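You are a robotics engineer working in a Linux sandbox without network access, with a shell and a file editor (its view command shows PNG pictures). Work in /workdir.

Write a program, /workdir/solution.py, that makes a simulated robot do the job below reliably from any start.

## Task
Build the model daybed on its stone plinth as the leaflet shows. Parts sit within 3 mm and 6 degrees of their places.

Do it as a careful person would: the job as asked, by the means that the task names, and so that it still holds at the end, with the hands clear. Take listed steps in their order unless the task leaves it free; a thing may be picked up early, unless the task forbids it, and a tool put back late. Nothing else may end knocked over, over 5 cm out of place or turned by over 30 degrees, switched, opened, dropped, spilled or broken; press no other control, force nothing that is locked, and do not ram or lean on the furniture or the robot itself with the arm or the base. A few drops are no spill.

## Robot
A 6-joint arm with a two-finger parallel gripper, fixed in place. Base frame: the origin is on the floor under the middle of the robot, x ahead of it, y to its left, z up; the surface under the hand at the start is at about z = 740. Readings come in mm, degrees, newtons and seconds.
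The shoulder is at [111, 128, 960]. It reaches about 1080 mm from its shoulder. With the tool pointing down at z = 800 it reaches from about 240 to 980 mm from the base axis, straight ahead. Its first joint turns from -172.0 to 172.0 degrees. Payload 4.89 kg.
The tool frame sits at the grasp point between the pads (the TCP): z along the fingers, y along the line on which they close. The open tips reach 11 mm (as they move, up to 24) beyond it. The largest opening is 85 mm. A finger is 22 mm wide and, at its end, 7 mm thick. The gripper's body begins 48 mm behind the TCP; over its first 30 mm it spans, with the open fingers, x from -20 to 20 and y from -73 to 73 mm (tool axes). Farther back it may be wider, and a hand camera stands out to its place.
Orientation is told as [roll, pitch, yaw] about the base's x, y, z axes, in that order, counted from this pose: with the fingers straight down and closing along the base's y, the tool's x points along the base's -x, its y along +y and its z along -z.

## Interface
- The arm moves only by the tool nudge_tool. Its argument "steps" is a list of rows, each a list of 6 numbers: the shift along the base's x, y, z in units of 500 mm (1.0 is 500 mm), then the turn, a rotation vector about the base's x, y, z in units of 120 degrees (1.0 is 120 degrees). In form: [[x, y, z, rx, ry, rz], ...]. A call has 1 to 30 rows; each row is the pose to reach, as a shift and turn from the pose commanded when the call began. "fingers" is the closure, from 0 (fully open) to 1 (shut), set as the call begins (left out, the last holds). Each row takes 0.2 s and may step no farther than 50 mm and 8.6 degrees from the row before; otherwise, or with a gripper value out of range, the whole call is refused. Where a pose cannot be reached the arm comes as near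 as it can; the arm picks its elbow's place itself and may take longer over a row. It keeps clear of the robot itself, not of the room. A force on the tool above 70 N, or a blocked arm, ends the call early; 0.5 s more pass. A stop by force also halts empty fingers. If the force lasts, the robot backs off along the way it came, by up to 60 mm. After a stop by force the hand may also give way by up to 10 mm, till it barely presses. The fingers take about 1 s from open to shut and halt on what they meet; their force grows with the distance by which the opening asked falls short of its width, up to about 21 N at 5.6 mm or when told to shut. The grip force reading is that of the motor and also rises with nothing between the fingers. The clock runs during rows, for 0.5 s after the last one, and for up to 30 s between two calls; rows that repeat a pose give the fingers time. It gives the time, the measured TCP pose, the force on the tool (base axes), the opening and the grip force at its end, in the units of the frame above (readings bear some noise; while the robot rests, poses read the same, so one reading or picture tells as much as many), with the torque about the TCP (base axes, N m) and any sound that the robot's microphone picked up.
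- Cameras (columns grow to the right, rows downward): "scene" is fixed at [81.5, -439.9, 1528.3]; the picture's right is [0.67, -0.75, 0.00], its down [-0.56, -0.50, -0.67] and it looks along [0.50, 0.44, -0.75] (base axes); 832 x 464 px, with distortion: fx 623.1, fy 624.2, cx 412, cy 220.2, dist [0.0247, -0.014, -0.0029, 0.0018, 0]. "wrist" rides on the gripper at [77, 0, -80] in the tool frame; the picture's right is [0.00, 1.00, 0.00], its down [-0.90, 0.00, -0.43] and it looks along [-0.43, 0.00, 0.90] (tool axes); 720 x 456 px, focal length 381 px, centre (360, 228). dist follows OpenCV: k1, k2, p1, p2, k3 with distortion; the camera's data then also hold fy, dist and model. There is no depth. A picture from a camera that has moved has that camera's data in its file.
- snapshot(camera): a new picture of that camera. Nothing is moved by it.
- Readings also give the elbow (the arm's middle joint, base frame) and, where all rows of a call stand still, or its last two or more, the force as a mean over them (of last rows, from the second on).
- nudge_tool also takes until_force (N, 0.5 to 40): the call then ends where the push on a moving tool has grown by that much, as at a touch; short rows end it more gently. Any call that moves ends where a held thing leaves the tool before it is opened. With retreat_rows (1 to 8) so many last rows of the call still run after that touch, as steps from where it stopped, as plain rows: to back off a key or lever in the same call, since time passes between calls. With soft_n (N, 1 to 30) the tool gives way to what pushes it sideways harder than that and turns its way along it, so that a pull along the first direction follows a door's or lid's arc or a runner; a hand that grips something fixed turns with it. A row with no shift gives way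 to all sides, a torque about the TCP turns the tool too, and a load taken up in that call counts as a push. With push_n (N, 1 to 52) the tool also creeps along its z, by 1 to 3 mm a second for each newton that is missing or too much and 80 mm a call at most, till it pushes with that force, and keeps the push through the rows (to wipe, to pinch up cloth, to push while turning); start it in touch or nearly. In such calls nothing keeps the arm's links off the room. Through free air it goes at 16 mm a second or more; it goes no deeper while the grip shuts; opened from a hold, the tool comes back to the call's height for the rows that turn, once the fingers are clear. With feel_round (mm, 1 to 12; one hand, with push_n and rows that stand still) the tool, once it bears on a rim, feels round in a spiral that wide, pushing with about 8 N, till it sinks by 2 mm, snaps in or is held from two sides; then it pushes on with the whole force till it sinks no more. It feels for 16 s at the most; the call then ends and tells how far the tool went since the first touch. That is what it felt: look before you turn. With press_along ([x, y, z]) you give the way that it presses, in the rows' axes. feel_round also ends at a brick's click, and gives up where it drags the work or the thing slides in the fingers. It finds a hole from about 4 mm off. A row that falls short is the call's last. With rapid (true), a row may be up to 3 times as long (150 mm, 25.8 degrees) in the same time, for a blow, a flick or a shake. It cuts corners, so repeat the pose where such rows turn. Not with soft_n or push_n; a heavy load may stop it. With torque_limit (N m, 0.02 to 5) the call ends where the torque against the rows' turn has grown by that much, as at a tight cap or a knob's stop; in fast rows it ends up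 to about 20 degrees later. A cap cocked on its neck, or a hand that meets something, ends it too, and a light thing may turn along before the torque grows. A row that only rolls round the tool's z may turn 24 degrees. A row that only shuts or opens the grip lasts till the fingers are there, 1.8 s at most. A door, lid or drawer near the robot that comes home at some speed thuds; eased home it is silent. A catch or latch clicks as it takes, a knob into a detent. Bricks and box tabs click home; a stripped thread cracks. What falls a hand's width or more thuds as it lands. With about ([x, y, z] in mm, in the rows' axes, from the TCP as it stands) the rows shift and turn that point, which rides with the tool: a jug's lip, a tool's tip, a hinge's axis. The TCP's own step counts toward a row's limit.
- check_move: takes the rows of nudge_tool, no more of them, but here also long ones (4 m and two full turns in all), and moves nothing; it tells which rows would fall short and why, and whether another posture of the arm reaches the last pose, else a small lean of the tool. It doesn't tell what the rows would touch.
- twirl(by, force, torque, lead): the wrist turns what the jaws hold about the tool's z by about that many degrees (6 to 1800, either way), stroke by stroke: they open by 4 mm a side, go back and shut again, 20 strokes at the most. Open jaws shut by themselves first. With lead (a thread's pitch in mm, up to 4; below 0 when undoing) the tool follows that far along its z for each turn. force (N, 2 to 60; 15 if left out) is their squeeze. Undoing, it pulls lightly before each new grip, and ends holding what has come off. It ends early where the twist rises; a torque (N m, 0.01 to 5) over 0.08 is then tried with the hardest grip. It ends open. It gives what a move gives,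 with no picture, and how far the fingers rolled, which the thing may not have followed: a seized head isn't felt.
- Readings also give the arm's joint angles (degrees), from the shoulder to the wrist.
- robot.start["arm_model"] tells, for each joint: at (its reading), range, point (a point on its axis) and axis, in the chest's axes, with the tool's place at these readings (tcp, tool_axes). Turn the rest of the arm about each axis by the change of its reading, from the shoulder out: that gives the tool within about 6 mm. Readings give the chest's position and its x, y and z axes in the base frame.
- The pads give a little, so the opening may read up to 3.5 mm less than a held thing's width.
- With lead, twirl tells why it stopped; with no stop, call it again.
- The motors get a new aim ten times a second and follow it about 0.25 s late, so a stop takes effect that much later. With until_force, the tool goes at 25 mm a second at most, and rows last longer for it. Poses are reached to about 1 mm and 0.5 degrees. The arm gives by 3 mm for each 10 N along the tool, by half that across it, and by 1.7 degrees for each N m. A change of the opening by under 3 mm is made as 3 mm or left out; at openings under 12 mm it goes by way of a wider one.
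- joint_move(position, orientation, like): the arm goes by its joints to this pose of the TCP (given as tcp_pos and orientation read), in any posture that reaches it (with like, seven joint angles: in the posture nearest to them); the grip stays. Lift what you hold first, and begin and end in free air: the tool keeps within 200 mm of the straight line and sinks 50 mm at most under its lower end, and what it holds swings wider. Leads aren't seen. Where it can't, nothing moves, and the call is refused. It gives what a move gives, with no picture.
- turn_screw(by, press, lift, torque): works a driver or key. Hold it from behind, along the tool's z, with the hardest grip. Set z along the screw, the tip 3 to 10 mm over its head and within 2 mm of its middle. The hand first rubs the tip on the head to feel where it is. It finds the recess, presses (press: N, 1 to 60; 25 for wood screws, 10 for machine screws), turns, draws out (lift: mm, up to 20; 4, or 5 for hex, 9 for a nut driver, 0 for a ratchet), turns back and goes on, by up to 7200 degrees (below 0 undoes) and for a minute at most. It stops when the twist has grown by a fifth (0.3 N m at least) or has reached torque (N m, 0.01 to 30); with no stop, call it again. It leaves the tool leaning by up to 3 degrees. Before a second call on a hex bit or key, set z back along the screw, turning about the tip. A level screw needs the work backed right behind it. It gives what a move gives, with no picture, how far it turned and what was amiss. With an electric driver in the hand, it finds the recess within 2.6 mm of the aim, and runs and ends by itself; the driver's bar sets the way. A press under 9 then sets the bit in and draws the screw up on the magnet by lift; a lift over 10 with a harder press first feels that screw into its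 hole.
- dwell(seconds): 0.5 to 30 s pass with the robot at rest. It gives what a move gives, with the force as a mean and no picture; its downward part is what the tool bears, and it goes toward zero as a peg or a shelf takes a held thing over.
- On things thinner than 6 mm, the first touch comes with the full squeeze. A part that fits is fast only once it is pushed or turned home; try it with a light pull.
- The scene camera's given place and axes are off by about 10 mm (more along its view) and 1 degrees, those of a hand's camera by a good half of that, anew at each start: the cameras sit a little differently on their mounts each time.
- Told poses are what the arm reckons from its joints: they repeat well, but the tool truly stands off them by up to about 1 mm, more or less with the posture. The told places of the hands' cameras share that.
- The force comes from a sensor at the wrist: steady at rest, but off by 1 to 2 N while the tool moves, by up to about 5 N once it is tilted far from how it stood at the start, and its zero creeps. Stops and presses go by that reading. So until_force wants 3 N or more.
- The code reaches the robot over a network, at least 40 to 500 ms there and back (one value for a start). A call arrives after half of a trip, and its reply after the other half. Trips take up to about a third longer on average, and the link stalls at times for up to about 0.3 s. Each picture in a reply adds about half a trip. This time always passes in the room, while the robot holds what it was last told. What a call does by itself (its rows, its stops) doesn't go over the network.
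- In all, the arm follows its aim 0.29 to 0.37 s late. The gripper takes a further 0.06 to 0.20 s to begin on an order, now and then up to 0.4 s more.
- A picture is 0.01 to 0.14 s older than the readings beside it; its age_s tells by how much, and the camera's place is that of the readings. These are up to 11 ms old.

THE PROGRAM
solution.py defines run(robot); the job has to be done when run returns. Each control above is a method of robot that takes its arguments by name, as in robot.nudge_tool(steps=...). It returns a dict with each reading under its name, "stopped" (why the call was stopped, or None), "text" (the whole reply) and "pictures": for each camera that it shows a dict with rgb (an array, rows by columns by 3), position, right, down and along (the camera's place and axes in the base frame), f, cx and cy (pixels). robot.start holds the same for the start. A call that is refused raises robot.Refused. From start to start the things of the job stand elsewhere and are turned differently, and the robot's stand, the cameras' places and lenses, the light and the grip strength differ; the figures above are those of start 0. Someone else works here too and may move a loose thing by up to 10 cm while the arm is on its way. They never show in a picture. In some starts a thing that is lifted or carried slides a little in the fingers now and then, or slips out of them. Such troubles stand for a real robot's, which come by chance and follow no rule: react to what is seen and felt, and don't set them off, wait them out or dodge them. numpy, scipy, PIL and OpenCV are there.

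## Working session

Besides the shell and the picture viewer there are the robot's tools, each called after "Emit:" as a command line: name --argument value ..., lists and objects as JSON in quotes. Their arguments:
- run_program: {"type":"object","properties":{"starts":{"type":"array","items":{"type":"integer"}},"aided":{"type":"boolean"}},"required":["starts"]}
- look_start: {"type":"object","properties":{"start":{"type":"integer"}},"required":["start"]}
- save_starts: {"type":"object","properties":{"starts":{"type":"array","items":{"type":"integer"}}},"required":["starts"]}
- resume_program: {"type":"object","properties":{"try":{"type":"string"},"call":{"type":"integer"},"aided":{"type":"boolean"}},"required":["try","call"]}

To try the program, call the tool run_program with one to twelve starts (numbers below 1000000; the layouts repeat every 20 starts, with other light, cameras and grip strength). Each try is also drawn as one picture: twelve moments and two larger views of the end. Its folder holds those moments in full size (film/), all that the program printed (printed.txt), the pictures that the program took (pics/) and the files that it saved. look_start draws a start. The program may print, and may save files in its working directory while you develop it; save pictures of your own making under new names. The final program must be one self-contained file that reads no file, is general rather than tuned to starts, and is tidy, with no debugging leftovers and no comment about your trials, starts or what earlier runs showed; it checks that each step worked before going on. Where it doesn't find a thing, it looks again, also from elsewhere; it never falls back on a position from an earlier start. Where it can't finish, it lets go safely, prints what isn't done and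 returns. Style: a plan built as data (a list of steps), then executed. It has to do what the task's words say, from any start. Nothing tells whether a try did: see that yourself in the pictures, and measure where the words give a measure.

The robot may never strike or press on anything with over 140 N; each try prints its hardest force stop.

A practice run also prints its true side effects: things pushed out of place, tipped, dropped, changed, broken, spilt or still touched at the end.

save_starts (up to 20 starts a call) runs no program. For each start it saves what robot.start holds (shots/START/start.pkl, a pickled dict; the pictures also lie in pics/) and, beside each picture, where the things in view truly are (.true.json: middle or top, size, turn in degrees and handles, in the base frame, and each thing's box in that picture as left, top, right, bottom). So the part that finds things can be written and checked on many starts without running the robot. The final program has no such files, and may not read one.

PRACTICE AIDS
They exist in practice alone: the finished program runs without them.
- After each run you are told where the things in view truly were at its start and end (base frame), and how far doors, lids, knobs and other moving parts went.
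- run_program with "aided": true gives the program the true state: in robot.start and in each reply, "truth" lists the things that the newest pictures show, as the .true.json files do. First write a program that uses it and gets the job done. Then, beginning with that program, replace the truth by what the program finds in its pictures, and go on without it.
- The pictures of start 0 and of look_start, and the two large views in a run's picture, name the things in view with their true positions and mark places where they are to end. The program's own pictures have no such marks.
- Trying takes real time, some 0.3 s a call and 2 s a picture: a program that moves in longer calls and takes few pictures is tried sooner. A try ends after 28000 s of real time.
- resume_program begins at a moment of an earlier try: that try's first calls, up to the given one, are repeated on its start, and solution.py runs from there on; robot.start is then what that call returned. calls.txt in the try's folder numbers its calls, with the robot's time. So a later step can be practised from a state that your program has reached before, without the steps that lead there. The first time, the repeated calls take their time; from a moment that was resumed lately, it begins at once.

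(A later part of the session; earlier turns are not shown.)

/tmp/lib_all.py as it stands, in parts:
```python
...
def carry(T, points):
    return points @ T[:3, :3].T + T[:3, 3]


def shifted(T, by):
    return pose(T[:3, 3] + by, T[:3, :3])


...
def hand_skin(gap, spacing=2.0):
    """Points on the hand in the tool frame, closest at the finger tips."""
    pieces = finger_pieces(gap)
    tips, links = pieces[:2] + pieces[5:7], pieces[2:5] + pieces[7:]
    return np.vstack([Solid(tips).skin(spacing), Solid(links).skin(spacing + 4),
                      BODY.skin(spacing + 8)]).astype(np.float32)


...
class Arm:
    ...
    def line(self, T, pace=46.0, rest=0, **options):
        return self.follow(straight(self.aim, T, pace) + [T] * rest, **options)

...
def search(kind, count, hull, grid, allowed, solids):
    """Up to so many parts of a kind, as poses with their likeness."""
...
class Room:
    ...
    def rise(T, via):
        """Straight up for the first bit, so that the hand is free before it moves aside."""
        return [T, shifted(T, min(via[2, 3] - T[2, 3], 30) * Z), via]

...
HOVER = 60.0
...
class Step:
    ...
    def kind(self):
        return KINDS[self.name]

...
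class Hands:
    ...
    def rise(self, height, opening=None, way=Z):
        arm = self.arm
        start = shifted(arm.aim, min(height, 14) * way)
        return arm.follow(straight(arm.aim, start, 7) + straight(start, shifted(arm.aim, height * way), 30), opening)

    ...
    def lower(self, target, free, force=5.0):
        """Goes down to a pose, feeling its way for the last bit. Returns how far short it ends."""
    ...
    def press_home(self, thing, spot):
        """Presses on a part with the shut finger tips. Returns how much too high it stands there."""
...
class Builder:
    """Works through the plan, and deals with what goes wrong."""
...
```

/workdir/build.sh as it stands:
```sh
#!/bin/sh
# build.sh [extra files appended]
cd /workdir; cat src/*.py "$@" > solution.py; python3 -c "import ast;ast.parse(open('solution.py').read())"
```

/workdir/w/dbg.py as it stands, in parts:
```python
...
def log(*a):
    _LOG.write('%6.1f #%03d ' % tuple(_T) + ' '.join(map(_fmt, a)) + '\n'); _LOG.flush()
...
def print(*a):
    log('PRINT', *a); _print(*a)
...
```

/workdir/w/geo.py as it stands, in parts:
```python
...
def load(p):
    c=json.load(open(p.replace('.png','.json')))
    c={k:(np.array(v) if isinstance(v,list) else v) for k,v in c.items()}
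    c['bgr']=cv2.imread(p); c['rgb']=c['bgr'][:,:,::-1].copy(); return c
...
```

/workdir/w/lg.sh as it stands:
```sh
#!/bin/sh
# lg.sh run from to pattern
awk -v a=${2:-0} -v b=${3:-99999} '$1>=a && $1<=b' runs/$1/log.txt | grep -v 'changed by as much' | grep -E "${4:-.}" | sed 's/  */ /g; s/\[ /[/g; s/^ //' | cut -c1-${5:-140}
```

```bash
cd /workdir && w/lg.sh 033_start134 414 595 . 170
```

```text
414.4 #094 model [0.26 -0.02 -0.01] 0.10 0.71
414.4 #094 inspect [0.13 -0.08 -0.06 0.06 0.01 0.02] 0.81 0.82
414.4 #094 STEP yellow pad (0 -19.30 64) from [661. 374. 746.] cost 0.4 w37 tip[-30, 0, 6] tilt 0/0 gaps 55/49 drop 0.0
419.7 #095 confirm [0.52 -0.48 -0.1 ] 0.40 0.82
425.8 #095 took short -0.42 error [-0.3 -0.17 -0.42] gap 37.20 force [-0.38 -0.42 1.06]
427.4 #096 held [-0. 0.03 0.14 0. -0.32 0. ] 0.62 0.64 0.66
432.7 #097 held [0. 0.04 -0.23 0. -0.1 0.01] 0.78 0.81 0.94
432.7 #097 model [0.08 -0.1 -0.17] 0.02 0.83
432.7 #097 miss [0.54 0.39 0.38]
435.2 #098 held [0. 0.05 -0.11 0. 0.05 0.01] 0.79 0.83 0.94
435.2 #098 model [0.07 -0.07 0.08] 0.02 0.80
435.2 #098 miss [0.43 0.13 0.23]
436.9 #098 in short 0.14 force [0.1 -0.6 0.8] at [0.02 -0.02 0.19 0.11 -0.11 -0.24]
438.9 #098 slid [-1.75 -16.65 68.59] [-0.6 -1.6 1. ] False
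442.1 #098 slid [-1.64 -20.05 64.73] [0.2 0.6 1. ] False
450.1 #098 pressed 0.82 [-1.4 0.1 7.8]
451.7 #099 model [-0.4 0.65 -0.05] 0.12 0.69
451.7 #099 inspect [-0.11 1.47 0. -0.05 -0.02 0.02] 0.85 0.87
451.7 #099 STEP red pad (0 18.60 64) None
451.7 #099 shove
478.4 #103 check red pad [615.43 394.13 746. ] [-0.16 -0.62 -0.39 0. 0. -0.58] 0.78
478.4 #103 missing []
478.4 #103 STEP red pad (0 18.60 64) from [615. 394. 746.] cost 2.8 w37 tip[-30, 0, 8] tilt 0/0 gaps 55/49 drop 5.8
481.4 #104 confirm [0.13 -0.19 -0.15] 0.07 0.77
486.4 #104 took short 0.14 error [-0.02 -0.26 0.24] gap 36.70 force [-0.3 -0.18 1.14]
487.9 #105 held [0. -0.01 -0.5 0. 1.67 0.01] 0.53 0.62 0.95
493.2 #106 held [0.01 0. -0.55 -0. 0.57 0.01] 0.59 0.63 0.93
493.2 #106 model [-0.51 0.28 -0.11] 0.10 1.07
493.2 #106 miss [0.37 0.36 1.56]
495.4 #107 held [-0.01 -0. 0.99 -0. -2.41 0. ] 0.54 0.64 0.92
495.4 #107 model [0.03 -0.11 0. ] 0.03 0.84
495.4 #107 miss [1.17 0.36 0.44]
497.3 #108 held [-0.01 -0. 1.24 0. -1.99 0. ] 0.49 0.63 0.91
497.3 #108 model [0.01 0.03 -0.12] 0.02 0.84
497.3 #108 miss [1.37 0.25 0.36]
499.2 #109 held [0.01 0. -0.64 0. 0.8 0.01] 0.54 0.62 0.92
499.2 #109 model [0.04 -0.13 0.15] 0.01 0.92
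499.2 #109 miss [0.71 0.86 0.21]
501.3 #110 held [0.01 0. -1.06 0. 1.5 0.01] 0.53 0.65 0.92
501.3 #110 model [-0.08 0.26 -0.12] 0.01 0.90
501.3 #110 miss [0.78 0.93 0.15]
504.8 #110 in short 7.78 force [0.1 -0.3 0.2] at [-0.69 -0.23 7.84 -0.12 0.09 -0.21]
506.1 #111 held [0.02 0. -0.97 0. 0.29 0.01] 0.60 0.68 0.91
507.9 #112 held [0.01 0. -0.89 0. 0.31 0.01] 0.59 0.70 0.92
507.9 #112 model [-0.12 -0.13 0.05] 0.01 0.91
507.9 #112 miss [0.53 0.91 0.75]
509.9 #113 held [0.01 0. -0.85 0. 0.38 0.01] 0.60 0.69 0.91
509.9 #113 model [0.03 0.29 0.05] 0.00 0.85
509.9 #113 miss [0.54 0.39 0.26]
511.9 #114 held [0.01 0. -0.99 0. 0.38 0.01] 0.57 0.63 0.89
511.9 #114 model [0.06 -0.14 0.05] 0.01 0.85
511.9 #114 miss [0.72 0.32 0.25]
514.0 #115 held [0.01 0. -0.86 0. 0.34 0.01] 0.59 0.66 0.91
514.0 #115 model [-0.05 0.05 -0.03] 0.00 0.81
514.0 #115 miss [0.68 0.24 0.74]
517.5 #115 in short -0.15 force [0.1 -0.1 1.2] at [0.19 0.1 -0.09 -0.12 0.09 -0.21]
519.5 #115 slid [1.9 18.8 68.26] [0.1 0.7 0.4] False
527.6 #115 pressed 0.70 [-1.7 0. 6.5]
529.1 #116 model [0.01 -0.3 -0.06] 0.15 0.69
529.1 #116 inspect [-0.64 0.07 -0.36 -0.21 0.01 -0.83] 0.56 0.67
529.1 #116 STEP bolster (-86 0 76) from [473. -339. 747.] cost 0.1 w16 tip[0, 0, 3] tilt 0/0 gaps 34/28 drop 0.0
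535.3 #117 confirm [1.06 -0.52 -0.02] 0.43 0.66
540.7 #117 took short 0.17 error [-0.29 0.23 0.07] gap 16.00 force [0.39 -0.4 1.78]
547.7 #119 model [-0.39 0.15 0.13] 0.09 0.65
547.7 #119 miss [0.21 0.24 0.21]
550.5 #120 model [-0.04 -0.01 -0.01] 0.03 0.65
550.5 #120 miss [0.33 0.22 0.26]
552.5 #120 in short -0.49 force [-0.1 -0.2 2.5] at [-0.08 -0.23 -0.61 0.01 0.2 0.02]
555.6 #121 model [0.03 0.07 -0.06] 0.05 0.77
555.6 #121 inspect [-0.91 0.33 0.08 -0.09 0.36 -0.14] 0.35 0.54
555.6 #121 STEP bolster (86 0 76) from [701. -233. 747.] cost 0.1 w16 tip[0, 0, 3] tilt 0/0 gaps 34/28 drop 0.0
559.5 #122 confirm [1.26 -0.47 0.02] 0.26 0.65
564.9 #122 took short 0.04 error [-0.39 0.09 0.04] gap 16.00 force [-0.37 -0.45 0.48]
568.9 #124 model [1.05 -0.2 0.07] 0.02 0.60
568.9 #124 miss [1.01 0.41 0.68]
571.6 #125 model [0.21 0.1 0.08] 0.09 0.59
571.6 #125 miss [0.08 0.13 0.7 ]
573.4 #125 in short 3.20 force [0.1 0.2 1.9] at [0.15 -0. 3.2 0.01 -0. -0.2 ]
576.3 #126 model [-0.21 0.3 0.03] 0.07 0.82
576.3 #126 inspect [1.44 0.32 0.5 -0.1 -0.23 0.58] 0.30 0.44
591.1 #130 model [0.03 -0.38 -0.07] 0.01 0.81
591.1 #130 check armrest [604.1 -216.32 760. ] [-0.17 -0.51 -1.6 -0. 0. 0.39] 0.92
591.1 #130 check bolster [633.07 -32.98 823.43] [-0.44 0.29 3.82 0. 0. -0.34] 0.62
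591.1 #130 seated 0.36 [-0.44 0.29 3.82 0. 0. -0.34]
591.1 #130 check bolster [633.83 139.02 823.39] [-0.97 -0.02 -0.43 0. -0. -0.18] 0.57
591.1 #130 seated 0.47 [-0.97 -0.02 -0.43 0. -0. -0.18]
591.1 #130 missing []
591.1 #130 STEP bolster (86 0 76) from [633. -33. 827.] cost 0.1 w16 tip[0, 0, 3] tilt 0/0 gaps 34/28 drop 0.0
```

```bash
cd /workdir && python3 w/rv.py 033_start134 110 115 116 127 128 129 -p; ls runs/033_start134/film
```

```text
00_0s.png
01_54s.png
02_138s.png
03_198s.png
04_315s.png
05_442s.png
06_679s.png
07_938s.png
08_1163s.png
09_1360s.png
10_1672s.png
11_1903s.png
```

View /workdir/w/a.png

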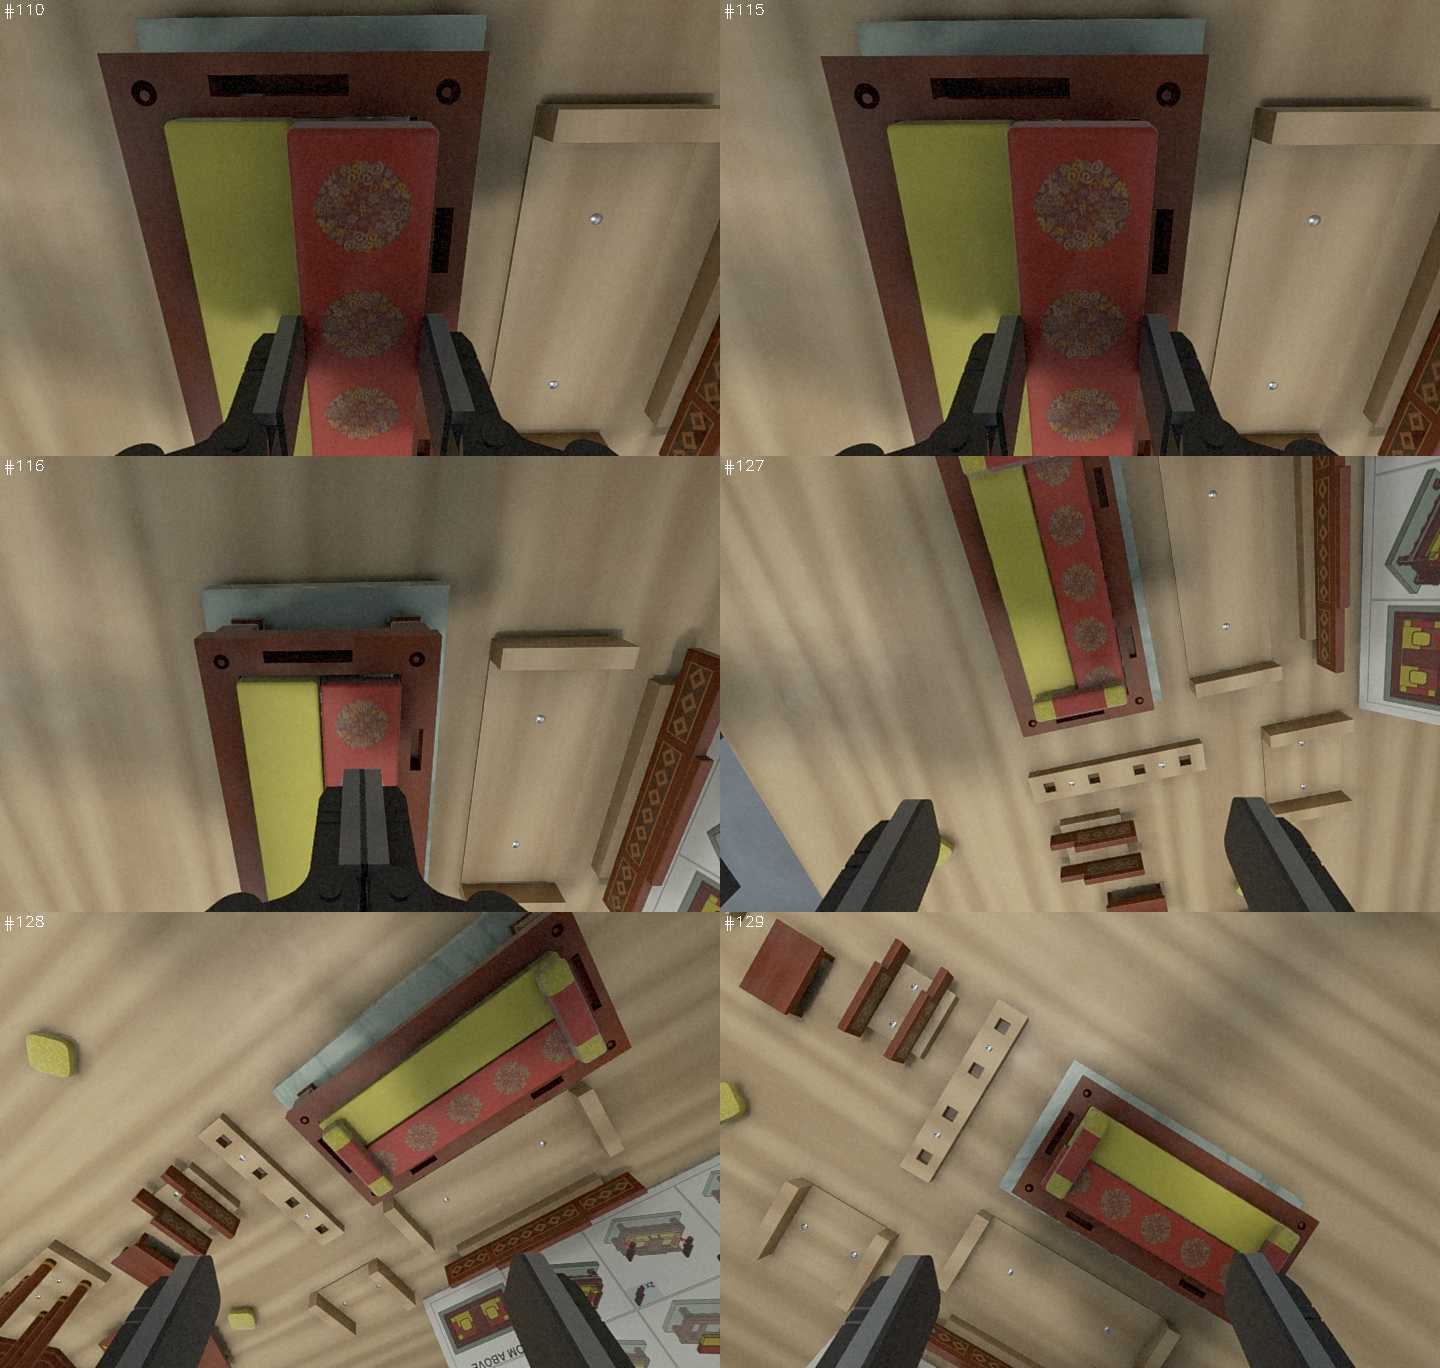

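```bash
cd /workdir && sed -n 1,82p src/c_parts.py | grep -n -i "pad\|FRAME" -A3 | head -60; sed -n 88,206p src/c_parts.py | grep -n "class Kind" -A32;  grep -n "pad'" -A3 src/c_parts.py
```

```text
21:def padded(hx, hy, height, colour, x=0.0, bevel=1.2):
22-    def outline(inset):
23-        return [p + (x, 0) for p in soft_oblong(hx - inset, hy - inset, 1.5, 1)]
24-    return stack((outline(bevel), 0), (outline(0), bevel), (outline(0), height - bevel),
--
40:FRAME = Solid([box(both(115), (s * 38, s * 56), (0, 12)) for s in (-1, 1)]
41-              + [box((s * 97, s * 115), both(38), (0, 12)) for s in (-1, 1)]
42-              + [box((x - 7, x + 7), both(38), (0, 8)) for x in (-62, 0, 62)],
43-              [rim(circle(3.6, x, y), 12) for x, y in PINS]
--
46:RED_PAD, YELLOW_PAD = (Solid([padded(96.5, 18.5, 12, colour)], spacing=3.0) for colour in (CLOTH, YELLOW))
47-BOLSTER = Solid([stack(*[(outline, z) for z in (0, 14.5)], colour=colour, rounded=True) for outline, colour in (
48-    (oblong(19.6, 7.6), CLOTH),
49-    *(([(s * x, y) for x, y in soft_oblong(34.5, 7.6, 3, 2) if x > 0] + [(s * 19.6, y) for y in both(7.6)], YELLOW)
18:class Kind:
19-    """A kind of part: how many there are, its turns that look alike, and how it may lie and be held.
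20-
21-    The rounder its edges, the greater the `doubt` in what a picture shows of it between the fingers;
22-    a `rail` shows only its edge there, and a `soft` part has no sharp outline at all. What can't be
23-    stood up in one go has `perches`: pairs of poses on the bench. Let go in the first, it tips into
24-    the second, in which it can be taken properly. `parks` are the ways to leave it on the bare table,
25-    the best first.
26-    """
27-    name: str
28-    solid: Solid
29-    count: int
30-    alike: int
31-    rests: list
32-    pinches: list
33-    doubt: float = 0.02
34-    rail: bool = False
35-    soft: bool = False
36-    perches: list = ()
37-    parks: list = (np.eye(3),)
38-
39-    def flips(self, T):
40-        """A pose, and the one end for end if that is easily taken for it."""
41-        return [T, T @ pose(R=turn(Z, 180))] if self.alike == 1 else [T]
42-
43-    def twins(self, T):
44-        return [T @ pose(R=turn(Z, 360 * i / self.alike)) for i in range(self.alike)]
45-
46-    def nearest(self, T, other):
47-        """That twin of a pose which is turned most like another pose."""
48-        return min(self.twins(T), key=lambda twin: apart(twin, other)[1])
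49-
50-
165:    Kind('red pad', RED_PAD, 1, 2, rolled(0), PAD_PINCHES, doubt=0.6),
166:    Kind('yellow pad', YELLOW_PAD, 1, 2, rolled(0), PAD_PINCHES, doubt=0.6),
167-    Kind('long apron', LONG_APRON, 2, 2, rolled(0, 71, 180),
168-         [Pinch(1, both(9), mirrored(40), (11, 15)), Pinch(1, both(9), mirrored(0, 20, 60, 75), (11, 15), 1),
169-          Pinch(1, both(9), mirrored(0, 40, 75), (20,), 1, rough=True),
```

```bash
cd /workdir && cat > w/t32.py <<'E'
import glob,re
for f in sorted(glob.glob('/workdir/runs/03*/log.txt')+glob.glob('/workdir/runs/029*/log.txt')):
    cur=None; out=[]
    for l in open(f):
        m=re.search(r'STEP (\w+) (pad|\()',l)
        if 'STEP' in l:
            cur=m and m.group(1)
            if cur in('yellow','red') and 'None' not in l: out.append('|'+cur[0].upper()+re.search(r'tip\[(-?\d+)',l).group(1))
            if cur=='bolster': out.append('|B')
        if cur in('yellow','red'):
            if ' in short' in l: out.append('in%.1f'%float(l.split('short')[1].split()[0]))
            if ' slid' in l:
                v=[float(x) for x in re.findall(r'-?\d+\.?\d*',l.split('slid')[1].split(']')[0])]
                out.append('(%.1f,%.1f)%s'%(v[0],v[1],'*' if 'True' in l else ''))
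            if ' pressed' in l: out.append('p%.1f'%float(l.split('pressed')[1].split()[0]))
        if cur=='bolster' and ' in short' in l: out.append('%.1f'%float(l.split('short')[1].split()[0]))
    print(f.split('/')[-2][4:].replace('start',''),' '.join(out)[:170])
E
python3 w/t32.py
```

```text
71 |Y-30 in-0.2 (1.6,-17.2) (1.6,-19.8) p-0.2 |R30 in0.2 (-1.3,19.2) p1.0 |B 0.1 |B 0.4
73 |Y30 in-0.3 (1.6,-17.7) (1.5,-20.8) p-0.3 |R-30 in0.1 (-1.8,18.2) p0.7 |B -0.1 |B |B -0.1
74 |Y-30 in0.7 (-1.9,-17.3) (-1.3,-19.8) p0.1 |R30 in-0.5 (1.4,18.1) p1.0 |B -0.6 |B -0.8
77 |Y-30 in-0.1 (1.4,-17.9) (1.7,-20.2) p1.1 |R-70 |R-30 in0.0 (-1.8,18.2) p0.4 |B -0.1 |B 0.0
78 |Y30 in-0.2 (1.6,-17.4) (1.6,-20.6) p1.0 |R30 in0.1 (1.5,19.4) p-0.4 |B 0.0 |B 2.1
79 |Y30 in0.4 (-1.2,-17.4) (-1.6,-20.1) p-0.9 |R-30 in0.2 (2.1,18.8) p-0.2 |B -0.3 |B 2.2
100 |Y-30 in0.0 (-1.6,-17.5) (-1.2,-20.3) p-0.1 |R-30 in-0.0 (-2.0,18.7) p-0.6 |B -0.1 |B -0.1
101 |Y-30 in1.0 (1.6,-17.2) (2.2,-20.0) p-2.6 |R-30 in-0.1 (1.6,18.6) p-0.6 |B -0.4 |B -0.1
102 |Y30 in-0.5 (-2.2,-17.2) (-2.5,-20.6) p-0.6 |R-70 |R-30 in-0.1 (2.4,17.9) p1.1 |B -0.3 |B 0.1
103 |Y-30 in-0.1 (-1.8,-16.8) (-2.4,-19.9) p-1.1 |R30 in-0.1 (-1.3,18.9) p-0.4 |B 0.2 |B |B 0.3
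104 |Y-30 in-0.1 (-1.7,-17.1) (-1.6,-19.3) p-1.0 |R-70 |R30 in0.3 (2.6,18.8) p0.9 |B -0.9 |B -0.4
105 |Y30 in0.2 (-1.3,-17.2) (-1.4,-19.7) p-0.7 |R-30 in0.3 (1.8,18.9) p0.8 |B -0.4 |B -0.6
106 |Y30 in0.0 (-2.3,-17.2) (-2.1,-19.3) p-0.4 |R-30 |R-30 in-0.2 (-1.8,18.2) p0.9 |B -0.6 |B -0.1
107 |Y30 in-0.2 (2.2,-16.9) (2.3,-20.1) p0.1 |R30 in0.4 (1.5,18.5) p-0.3 |B 0.1 |B 0.3
108 |Y30 in0.1 (-2.4,-16.8) (-1.8,-19.6) p0.8 |R-70 |R30 in0.2 (-1.5,19.0) p0.5 |B -0.1 |B -0.4
109 |Y-30 in0.4 (1.6,-16.7) (2.1,-19.7) p0.1 |R-30 in-0.2 (2.1,19.3) p-0.1 |B -0.0 |B 0.1
110 |Y30 in0.2 (-1.8,-17.1) (-1.8,-19.6) p-0.1 |R-30 in-0.1 (-1.7,19.0) p-0.2 |B 0.1 |B 0.5
111 |Y-30 in0.0 (2.5,-16.7) (2.4,-20.4) p-0.1 |R-30 in0.6 (2.6,19.1) p1.3 |B -0.2 |B -0.2
112 |Y30 in-0.2 (2.1,-17.1) (2.1,-20.0) p-0.8 |R30 |R30 |R30 in0.3 (-1.7,18.4) p-0.2 |B -1.1 |B -1.0
113 |Y30 in0.6 (2.0,-17.0) (2.1,-19.9) p-0.3 |R-30 |R30 in0.2 (1.2,18.6) p-0.1 |B -0.7 |B |B -0.5
114 |Y-30 in0.1 (-1.4,-16.7) (-1.6,-20.3) p-0.4 |R-30 in-0.5 (-1.4,18.5) p-0.1 |B 1.6 |B -0.4
115 |Y-30 in0.5 (-1.6,-16.8) (-1.8,-19.9) p0.2 |R30 in0.4 (-1.8,18.8) p0.4 |B -0.1 |B -0.3
116 |Y30 in0.3 (-1.7,-17.2) (-1.8,-20.2) p-0.4 |R30 |R-30 in1.5 (-1.1,19.5) p-0.2 |B -0.4 |B -0.3
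117 |Y-30 in0.1 (-2.0,-17.4) (-2.6,-19.8) p-1.5 |Y30 in0.2 (1.7,-16.4) (1.6,-19.7) p0.3 |R-70 |R-30 in-0.0 (-1.6,18.3) p0.3 |B -0.6 |B -0.4
118 |Y30 in0.1 (1.6,-16.8) (1.4,-19.5) p-0.1 |R30 in-0.5 (1.5,19.1) p0.0 |B 1.4 |B -0.4
119 |Y30 |Y30 in-0.2 (-1.8,-17.6) (-2.2,-20.0) p0.3 |R-30 in-0.1 (1.2,18.4) p0.3 |B -0.4 |B -0.3 |B |B -0.3
105 |Y30 in0.1 (-1.1,-16.8) (-1.9,-20.2) p0.1 |R-30 in0.5 (1.9,19.4) p0.8 |B 0.6 |B 0.0
111 |Y-30 in0.6 (1.9,-17.3) (1.7,-20.1) p-0.2 |R-30 in-0.0 (1.1,18.6) p-0.1 |B 0.2 |B -0.2
119 |Y30 in-0.0 (1.5,-17.1) (1.1,-20.6) p0.1 |R-30 in0.2 (0.9,19.2) p0.0 |B -0.4 |B -0.6
120 |Y-30 in0.3 (1.6,-17.4) (2.0,-20.2) p-0.3 |R-30 in1.6 in0.3 (1.8,19.0) p-0.5 |B -0.3 |B 1.1
121 |Y-30 in-0.2 (2.3,-17.3) (1.6,-19.9) p-2.6 |R-30 in8.7 in-0.1 (2.5,17.8) p-0.2 |B -0.9 |B -0.3
122 |Y30 in-0.3 (-1.6,-17.2) (-1.6,-20.3) p-0.4 |R-70 |R-30 in-0.0 (2.0,18.7) p0.0 |B -0.8 |B -0.2
123 |Y-30 in0.6 (-1.5,-16.7) (-2.2,-19.4) p0.1 |R30 in-0.8 (-1.8,19.0) p-0.1 |B -0.4 |B -0.8
124 |Y-30 in-0.9 (2.6,-17.3) (2.8,-20.2) p-2.2 |R70 |R-30 |R30 in0.6 (-1.6,18.7) p-1.8 |B -2.0 |B 0.0
125 |Y30 in0.2 (-1.5,-17.1) (-1.8,-20.2) p-0.1 |R-30 in0.3 (-1.5,18.4) p1.1 |B -0.1 |B -0.3
126 |Y30 in0.4 (-1.6,-17.6) (-1.6,-20.0) p0.7 |R-30 in0.1 (1.3,18.9) p1.0 |B -0.2 |B -0.1
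127 
128 |Y30 in-0.1 (-2.1,-16.7) (-2.8,-19.8) p-0.9 |R30 in0.3 (-2.3,19.1) p-0.1 |B -0.1 |B 0.2
129 |Y-30 in-0.4 (1.7,-17.6) (1.8,-20.3) p1.1 |R-30 in0.1 (1.2,18.8) p-0.1 |B -0.4 |B -0.3
130 |Y30 in-0.4 (-1.9,-17.6) (-2.1,-19.8) p0.3 |R-30 in-0.6 (-1.4,18.0) p-0.1 |B -0.1 |B 0.3
131 |Y-30 in-0.5 (2.6,-17.4) (2.7,-20.0) p0.5 |R30 |R30 |R30 |R30 |R30 |R30 |R30 |R30 |R30 |R30 |R30 |R30 |R30 |R30 |R30 |R30
132 |Y30 |Y30 in0.2 (1.5,-17.4) (1.3,-20.4) p0.6 |R30 in-0.2 (-2.0,18.8) p0.1 |B -0.4 |B -0.2
133 |Y30 in-0.5 (2.4,-17.7) (2.5,-20.1) p-0.6 |R-30 in0.5 (-1.9,18.3) p0.5 |B -0.6 |B |B -0.6
134 |Y-30 in0.1 (-1.8,-16.6) (-1.6,-20.1) p0.8 |R-30 in7.8 in-0.1 (1.9,18.8) p0.7 |B -0.5 |B 3.2 |B 3.6 |B 3.5 |B 3.6 |B 3.9 |B 3.1 |B |B 4.3 |B |B 3.8 |B |B |B |B |B 3.9 |B 
```

```bash
cd /workdir && ls w/*.py | tr '\n' ' '; grep -l "state.pkl" w/*.py; cat w/c1.py; cat w/chaos.py; awk '$2>=519 && $2<=536' runs/033_start134/calls.txt
```

```text
w/base.py w/c1.py w/cal0.py w/chaos.py w/dbg.py w/det.py w/dev.py w/e1.py w/e2.py w/e3.py w/e4.py w/exp_head.py w/geo.py w/lint.py w/mc.py w/mcv.py w/mont.py w/pl.py w/res.py w/rv.py w/sub.py w/t.py w/t1.py w/t10.py w/t11.py w/t12.py w/t13.py w/t14.py w/t15.py w/t16.py w/t17.py w/t18.py w/t19.py w/t2.py w/t20.py w/t21.py w/t22.py w/t23.py w/t24.py w/t25.py w/t26.py w/t27.py w/t28.py w/t3.py w/t30.py w/t31.py w/t32.py w/t4.py w/t5.py w/t6.py w/t7.py w/t8.py w/t9.py w/dbg.py
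w/mc.py
w/rv.py
w/t25.py

CHAOS = {}
_init = Builder.__init__
def _i(self, robot):
    _init(self, robot); global _rng
    k = int(abs(robot.start['tcp_pos'][0]) * 10); _rng = np.random.default_rng(k)
    CHAOS.update({a: list(b) for a, b in SETS[k % len(SETS)].items()}); log('CHAOS', str(CHAOS))
Builder.__init__ = _i
SPLIT = -100
SETS = [{'long apron': ['lift'], 'cushion': ['model'], 'backrest': ['lift', 'table'], 'armrest': ['lift', 'model']},
        {'leg': ['lift'], 'short apron': ['table'], 'long apron': ['table'], 'low table': ['table'], 'backrest': ['model'], 'armrest': ['table', 'lift']}]

CHAOS = globals().get('CHAOS', {})
_approach = Hands.approach
_rng = np.random.default_rng(globals().get('SEED', 0))
def _chaos(self, step, seat):
    todo = CHAOS.get(step.name)
    if todo:
        where, todo[:] = todo[0], todo[1:]
        room, thing, arm = self.room, self.move.thing, self.arm
        goal = room.plinth @ seat
        for _i in range(60):
            if where == 'lift':
                arm.line(stepped(arm.aim, np.r_[_rng.normal(size=2) * 5, _rng.uniform(-10, 15), np.radians(_rng.normal(size=3) * (2, 2, 4))])); T = arm.pose @ self.hold; break
            if where == 'model':
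                p = carry(room.plinth, np.array([_rng.uniform(-100, 100), _rng.uniform(-55, 55), 0]))
            else:
                t = _rng.uniform(0.2, 0.7); p = (1 - t) * arm.pose[:3, 3] + t * goal[:3, 3] + _rng.uniform(-40, 40, 3)
                if PLINTH_SPACE.distance(carry(inverse(room.plinth), np.array([[p[0], p[1], 800]])))[0] < 50 and _i < 30: continue
            T = pose((p[0], p[1], goal[2, 3]), turn(Z, _rng.uniform(-35, 35)) @ goal[:3, :3])
            clear = -room.close_up(T[:3, 3], thing).headroom([T], thing.kind.solid.skin(3.0), 16)[0]
            T = shifted(T, max(clear + _rng.uniform(18, 35), 24) * Z)
            try:
                self.carry_to(T); break
            except Trouble:
                if not self.move: raise
        log('  CHAOS', step.name, where, carry(T, thing.kind.solid.middle), carry(inverse(room.plinth), T[:3, 3]))
        rows = [[0.0] * 6] * 4
        arm.read(arm.robot.nudge_tool(steps=rows, fingers=1 - (self.move.grip.width + 8) / 85.3))
        arm.follow([arm.aim] * 2, 0)
        self.check_hold()
    _approach(self, step, seat)
Hands.approach = _chaos
317 519.5 s nudge_tool
318 521.1 s nudge_tool
319 522.5 s nudge_tool
320 524.6 s nudge_tool
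321 525.8 s nudge_tool
322 527.6 s nudge_tool
323 529.1 s nudge_tool
324 529.2 s snapshot
325 535.3 s nudge_tool
326 535.4 s snapshot
```

```bash
cd /workdir && cat w/res.py w/t25.py | head -70; cat w/e4.py | head -30
```

```text
# res.py RUN n [python lines]: builds solution.py that resumes after look n
exec(open('/workdir/w/rv.py').read().split("if __name__")[0])
import base64,subprocess
R=Run(sys.argv[1]); n=int(sys.argv[2]); d=dict(R.S[n+1]); d['told']=None
calls=[l.split() for l in open(R.dir+'/calls.txt')]
call=[int(c[0]) for c in calls if c[-1]=='snapshot'][n-1]
src='\n'.join(sys.argv[3:])+'\n'+open('/workdir/w/chaos.py').read()+f'''
import base64
def run(robot):
    d=pickle.loads(base64.b64decode({base64.b64encode(pickle.dumps(d))!r}))
    b=Builder(robot); _B.append(b); room=b.room; b.arm.camera.seat=d['seat']; b.arm.camera.tint=d['tint']; b.eyes.surveys=1
    room.plinth,room.bench=d['plinth'],d['bench']; S=room.bench
    room.things=[Thing(KINDS[k],T,None if i is None else PLAN[i]) for k,T,i in d['things']]
    room.holders=[(h,S) for h in HOLDERS]; room.clutter=[(WALLS,S),(OTHER_KIT,S),(LEAFLET,S@pose((0,40,0)))]
    b.eyes.find_plinth=b.eyes.find_bench=lambda: None
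    survey=b.eyes.survey
    def once(): b.eyes.survey=survey
    b.eyes.survey=once
    if 'STOP' in globals(): del PLAN[STOP:]
    b.build(); log('END')
'''
open('/tmp/res_extra.py','w').write(src)
subprocess.run(['/workdir/build.sh','w/dbg.py','/tmp/res_extra.py']); print(os.path.basename(R.dir),'call',call,'t',R.S[n]['t'])
exec(open('/workdir/w/rv.py').read().split("if __name__")[0])
DEBUG=True
for d in sorted(glob.glob('/workdir/runs/*/state.pkl')):
    name=d.split('/')[-2]
    try:
        R=Run(name)
        n=min(k for k in R.S if R.S[k]['plinth'] is not None)
        if n<5: continue
        views=[R.view(k) for k in range(n-7,n)]
        L=int(name.split('start')[1])%20
        tr=[t for f in glob.glob(f'/workdir/shots/{L}/pics/*scene.true.json') for t in (lambda d:d['things'] if isinstance(d,dict) else d)(json.load(open(f))) if 'plinth' in t['name']][0]
        P=by_veins(R.S[n]['plinth'],views)
        print('   ',name,round(wrapped(bearing(P[:3,0])-tr['yaw'])))
    except Exception as e: print(name,'ERR',repr(e))

import pickle,re
def run(robot):
    robot.start['pictures']={'wrist':robot.snapshot(camera='wrist')['pictures']['wrist']}; arm=Arm(robot); m=robot.start['arm_model']; chest=np.array(robot.start['chest position'])
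    def fk(q):
        T=np.eye(4)
        for i in range(7):
            if i==2: continue
            p=np.array(m['point'][i]); T=T@pose(p,turn(unit(m['axis'][i]),q[i]-m['at'][i]))@pose(-p)
        return pose(chest)@T@pose(m['tcp'],Rotation.from_matrix(np.array(m['tool_axes']).T).as_matrix())
    q0=np.array(robot.start['joint angles']); print(q0,step_between(fk(q0),arm.pose))
    rng=np.random.default_rng(0); out=[]
    for i in range(260):
        q1=np.array([rng.uniform(-60,50),rng.uniform(5,55),0,rng.uniform(70,150),rng.uniform(130,230),rng.choice([-1,1])*rng.uniform(0,72)+90,rng.uniform(-170,170)])
        if i%10==0: q1[4]=rng.uniform(-50,20); q1[3]=rng.uniform(20,80)
        if i%20==1: q1[:]=q0; q1[0]=rng.choice([-150,150]); q1[1]=rng.uniform(-10,50)
        mid=q1.copy(); mid[4]=min(q1[4],110) if q1[4]>50 else 60
        qs=[q0+(mid-q0)*t for t in np.linspace(0.1,1,10)]+[mid+(q1-mid)*t for t in np.linspace(0.05,1,20)]
        Ts=[fk(q) for q in qs]
        rows=[[*map(float, s[:3] / 500), *map(float, np.degrees(s[3:]) / 120)] for s in (step_between(arm.pose,T) for T in Ts)]
        try: t=robot.check_move(steps=rows)['text']
        except robot.Refused as e: t='refused '+str(e)
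        out.append((qs,Ts,t))
    pickle.dump((out,m,chest),open('probe.pkl','wb'))
```

```bash
cd /workdir && python3 -c "
import json;d=json.load(open('shots/131/pics/000_wrist.true.json'));print(d['things'][:2] if isinstance(d,dict) else d[:2])"; python3 w/rv.py 033_start134 127 -c 280 170 450 300 -k 4 -w 1; cp w/a.png w/b.png; python3 w/rv.py 033_start134 128 -c 480 0 650 170 -k 4 -w 1; python3 -c "
import cv2,numpy as np
a=cv2.imread('w/b.png');b=cv2.imread('w/a.png');h=max(len(a),len(b));cv2.imwrite('w/a.png',np.hstack([cv2.copyMakeBorder(i,0,h-len(i),0,0,0) for i in (a,b)]))"
```

```text
[{'name': 'stone plinth', 'centre': [663.0, 35.0, 748.0], 'size': [260.0, 140.0, 16.0], 'yaw': 17.0, 'tilt': 0, 'foot_top_z': [740.0, 756.0], 'box': [626, 161, 720, 382]}, {'name': 'model leg', 'centre': [864.0, -127.0, 770.0], 'size': [18.0, 18.0, 61.0], 'yaw': -71.0, 'tilt': 0, 'foot_top_z': [740.0, 801.0], 'box': [508, 403, 528, 444]}]
```

View /workdir/w/a.png

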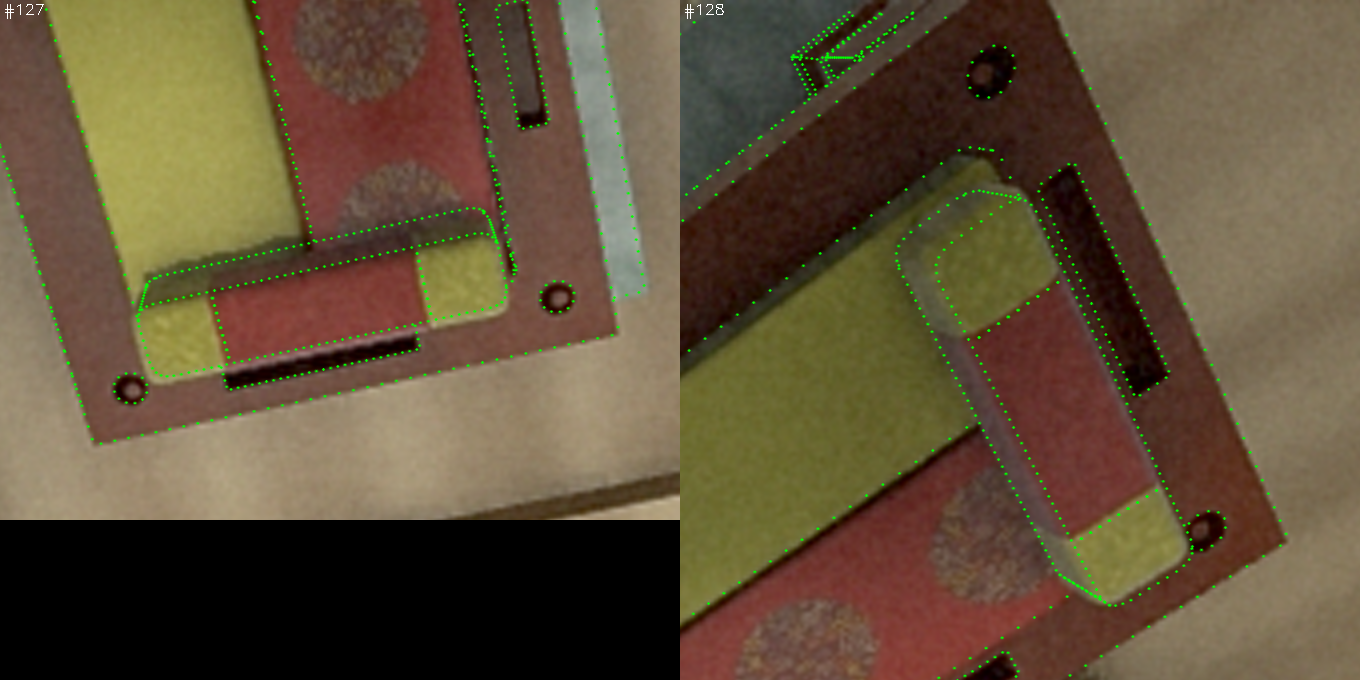

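```bash
cd /workdir && cat > /tmp/x1.py <<'E'
def _build(b):
    room,h,arm=b.room,b.hands,b.arm
    red=[t for t in room.things if t.kind.name=='red pad'][0]; yel=[t for t in room.things if t.kind.name=='yellow pad'][0]
    def feel(th,x,y):
        p=carry(room.plinth,np.array([x,y,76.0]))
        arm.line(shifted(arm.aim,(p-arm.aim[:3,3])*(1,1,0)))
        log('FEEL',th.kind.name,x,y,h.press_home(th,p))
    for th,x,y in ((red,82,18.6),(yel,82,-19),(red,-82,18.6),(red,82,18.6)): feel(th,x,y)
    # rub
    p=carry(room.plinth,np.array([82,18.6,76.0]))
    tool=shifted(arm.aim,(p-arm.aim[:3,3])*(1,1,0)); tool=shifted(tool,(p[2]-carry(tool,hand_skin(0))[:,2].min())*Z)
    arm.line(shifted(tool,20*Z),rest=2); log('short',h.lower(shifted(tool,-3*Z),12,force=7.0)-3)
    for d in ((-3,0),(0,-2),(0,4),(3,-2)):
        way=room.plinth[:3,:3]@np.array([*d,0.0])
        ok=arm.line(shifted(arm.aim,way),1.0,rest=2,push_n=6)
        log('rub',d,ok,(arm.pose-tool)[:3,3]@room.plinth[:3,:3],arm.force,arm.reply['text'][-200:])
    h.rise(HOVER)
    for th,x,y in ((red,82,18.6),(red,-82,18.6)): feel(th,x,y)
Builder.build=_build
E
python3 w/res.py 033_start134 116 "$(cat /tmp/x1.py)"
```

```text
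033_start134 call 324 t 529.1
```

Emit:
resume_program --try "033_start134" --call 324

```text
start 134: the program ran to its end; ended at 591 s after 38 calls; force stops 0; side effects: none; picture: runs/035_start134/film.png
truly, at the start (base frame, mm): stone plinth middle [633.0, 52.0, 748.0], turned -90.0 degrees; model leg middle [926.0, -234.0, 770.0], turned 118.0 degrees; model leg middle [650.0, -109.0, 770.0], turned 4.0 degrees; model leg middle [417.0, -38.0, 770.0], turned 29.0 degrees; model leg middle [694.0, -333.0, 770.0], turned 172.0 degrees; short apron middle [815.0, -192.0, 761.0], turned -90.0 degrees; long apron middle [836.0, 273.0, 751.0], turned -106.0 degrees; short apron middle [912.0, -284.0, 751.0], turned -165.0 degrees; long apron middle [800.0, 33.0, 756.0], turned -90.0 degrees; seat frame middle [644.0, 258.0, 746.0], turned 0.0 degrees; yellow model pad middle [662.0, 373.0, 746.0], turned -1.0 degrees; red model pad middle [612.0, 438.0, 746.0], turned 3.0 degrees; model backrest middle [855.0, 33.0, 764.0], turned -90.0 degrees; model armrest middle [605.0, -216.0, 760.0], turned 0.0 degrees; model armrest middle [605.0, -262.0, 760.0], turned 0.0 degrees; model bolster middle [702.0, -233.0, 747.0], turned -131.0 degrees
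truly, at the end (base frame, mm): stone plinth middle [633.0, 52.0, 748.0], turned -90.0 degrees; model leg middle [679.0, -52.0, 776.0], turned 0.0 degrees; model leg middle [678.0, 157.0, 776.0], turned 90.0 degrees; model leg middle [587.0, 156.0, 776.0], turned 0.0 degrees; model leg middle [589.0, -52.0, 776.0], turned 90.0 degrees; short apron middle [633.0, 157.0, 785.0], turned -180.0 degrees; long apron middle [678.0, 52.0, 785.0], turned 90.0 degrees; short apron middle [633.0, -52.0, 785.0], turned -180.0 degrees; long apron middle [587.0, 53.0, 785.0], turned 90.0 degrees; seat frame middle [633.0, 53.0, 802.0], turned -90.0 degrees; yellow model pad middle [614.0, 53.0, 810.0], turned 90.0 degrees; red model pad middle [652.0, 52.0, 810.0], turned -90.0 degrees; model backrest middle [855.0, 33.0, 764.0], turned -90.0 degrees; model armrest middle [605.0, -216.0, 760.0], turned 0.0 degrees; model armrest middle [605.0, -262.0, 760.0], turned 0.0 degrees; model bolster middle [702.0, -233.0, 747.0], turned -131.0 degrees
```

```bash
cd /workdir && cut -c1-330 runs/035_start134/log.txt
```

```text
 535.6 #000   !stopped stopped in row 4: the force on the tool changed by as much as was asked; the commanded pose now lies on the row's line, as far along as the tool got
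 535.6 #000     pressed 3.81 [-0.8  0.   1.4]
 537.1 #000 FEEL red pad 82 18.60 3.81
 543.0 #000     pressed -0.31 [-1.1  0.   5.9]
 544.5 #000 FEEL yellow pad 82 -19 -0.31
 553.2 #000   !stopped stopped in row 5: the force on the tool changed by as much as was asked; the commanded pose now lies on the row's line, as far along as the tool got
 553.2 #000     pressed -0.33 [0.3 0.1 1.6]
 554.8 #000 FEEL red pad -82 18.60 -0.33
 561.0 #000   !stopped stopped in row 4: the force on the tool changed by as much as was asked; the commanded pose now lies on the row's line, as far along as the tool got
 561.0 #000     pressed 3.91 [0.1 0.1 2.5]
 562.6 #000 FEEL red pad 82 18.60 3.91
 566.7 #000   !stopped stopped in row 4: the force on the tool changed by as much as was asked; the commanded pose now lies on the row's line, as far along as the tool got
 566.7 #000 short 3.66
 568.6 #000 rub (-3 0) True [-2.87 -0.25  0.46] [-0.2  -0.88  1.23]  88.1, 74.0]
elbow: [238.1, -45.0, 1343.8]
joints allow a turn about the tool's z of: [100.0, -250.0]
chest position: [0.1, -0.0, 960.0]
chest axes: [[1.0, 0.0, 0.0], [0.0, 1.0, 0.0], [0.0, 0.0, 1.0]]
 570.4 #000 rub (0 -2) True [-2.96 -1.45 -1.14] [ 1.21 -0.53  5.38] 73.9]
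elbow: [237.0, -44.9, 1343.9]
joints allow a turn about the tool's z of: [100.0, -250.0]
chest position: [0.1, -0.0, 960.0]
chest axes: [[1.0, 0.0, 0.0001], [0.0, 1.0, 0.0], [-0.0001, 0.0, 1.0]]
 572.4 #000 rub (0 4) True [-3.07  1.55 -1.03] [-2.86 -0.97  6.39] 4.1]
elbow: [240.0, -45.1, 1341.9]
joints allow a turn about the tool's z of: [100.0, -250.0]
chest position: [-0.1, -0.0, 960.0]
chest axes: [[1.0, 0.0, 0.0002], [0.0, 1.0, 0.0], [-0.0002, 0.0, 1.0]]
 574.3 #000 rub (3 -2) True [-0.97  0.56 -1.04] [0.58 2.4  5.61] bow: [238.9, -46.1, 1343.0]
joints allow a turn about the tool's z of: [100.0, -240.0]
chest position: [-0.0, -0.0, 960.0]
chest axes: [[1.0, 0.0, 0.0001], [0.0, 1.0, -0.0001], [-0.0001, 0.0001, 1.0]]
 575.9 #000   !short 6.51 0.00  88.1, 73.8]
elbow: [205.9, -36.1, 1358.1]
joints allow a turn about the tool's z of: [100.0, -240.0]
chest position: [0.1, -0.0, 960.0]
chest axes: [[1.0, 0.0, 0.0], [0.0, 1.0, 0.0], [0.0, 0.0, 1.0]]
 581.6 #000     pressed 0.12 [-1.2 -0.6  6.4]
 583.1 #000 FEEL red pad 82 18.60 0.12
 589.4 #000     pressed 1.08 [-1.8 -0.2  6.9]
 591.0 #000 FEEL red pad -82 18.60 1.08
 591.0 #000 END
```

```bash
cd /workdir && cp -r src w/src_v4 && cat w/sub.py && grep -n "class Relief" -A48 src/f_find.py && grep -n "def both" -A4 src/*.py
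```

```text
def sub(f,a,b):
    f=f if f.startswith('/') else '/workdir/src/'+f.replace('src/','')
    s=open(f).read()
    if s.count(a)!=1: print('SUB FAILED',f,s.count(a),repr(a[:70])); return
    open(f,'w').write(s.replace(a,b))
59:class Relief:
60-    """The heights of what stands on a patch of the table."""
61-
62-    def __init__(self, grid, solids):
63-        self.grid, self.layers = grid, {0: grid.relief(solids)}
64-
65-    def layer(self, margin):
66-        if margin not in self.layers:
67-            self.layers[margin] = cv2.dilate(self.layers[0], disc(margin / self.grid.cell))
68-        return self.layers[margin]
69-
70-    def over(self, points, margin):
71-        """How high points are over all that stands within a margin of them."""
72-        return points[..., 2] - self.layer(margin)[self.grid.cells(points)]
73-
74-    def headroom(self, poses, points, margin):
75-        """The least such height, for a body of points at each of some poses."""
76-        poses = np.asarray(poses, np.float32)
77-        return self.over(points @ poses[:, :3, :3].transpose(0, 2, 1) + poses[:, None, :3, 3], margin).min(1)
78-
79-    def tightness(self, T, points):
80-        """The cost of bringing a body straight down to a pose; infinite if it would touch."""
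81-        world = carry(T, points)
82-        return next((cost for margin, cost in ((6, 0), (3, 0.4), (1.2, 1.2))
83-                     if self.over(world, margin).min() > 1.0), np.inf)
84-
85-
86-def spot_plinth(view):
87-    """The pose of the largest patch of stone in a view, and whether it has the plinth's size."""
88-    grid = Grid((-200, -900), (1000, 700), 2.5)
89-    stone = grid.warp(view, view.colours[..., 2] * view.free, TABLE + 14) > 0.5
90-    stone = cv2.morphologyEx(stone.astype(np.uint8), cv2.MORPH_OPEN, np.ones((5, 5), np.uint8))
91-    count, labels, stats, _ = cv2.connectedComponentsWithStats(stone)
92-    found = []
93-    for label in range(1, count):
94-        points = grid.points(*np.nonzero(labels == label))[:, :2].astype(np.float32)
95-        (x, y), size, angle = cv2.minAreaRect(points)
96-        share = stats[label, cv2.CC_STAT_AREA] * grid.cell ** 2 / (260 * 140)
97-        if share > 0.15 and max(size) < 310 and min(size) < 190 and 250 < np.hypot(x, y) < 950:
98-            whole = abs(max(size) - 262) < 22 and abs(min(size) - 142) < 18
99-            found.append((share, pose((x, y, TABLE), turn(Z, angle + 90 * (size[1] > size[0]))), whole))
100-    return max(found, key=lambda f: f[0])[1:] if found else (None, False)
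101-
102-
103-def by_veins(plinth, views):
104-    """The plinth's pose, turned so that x points to its more veined half."""
105-    grid, veins = Grid((-50, -55), (50, 55), 1.0), 0.0
106-    points = carry(plinth, grid.points(*np.indices(grid.shape), 16)).reshape(-1, 3)
107-    for view in views:
src/b_solid.py:30:def both(half):
src/b_solid.py-31-    return -half, half
src/b_solid.py-32-
src/b_solid.py-33-
src/b_solid.py-34-def stack(*levels, **more):
```

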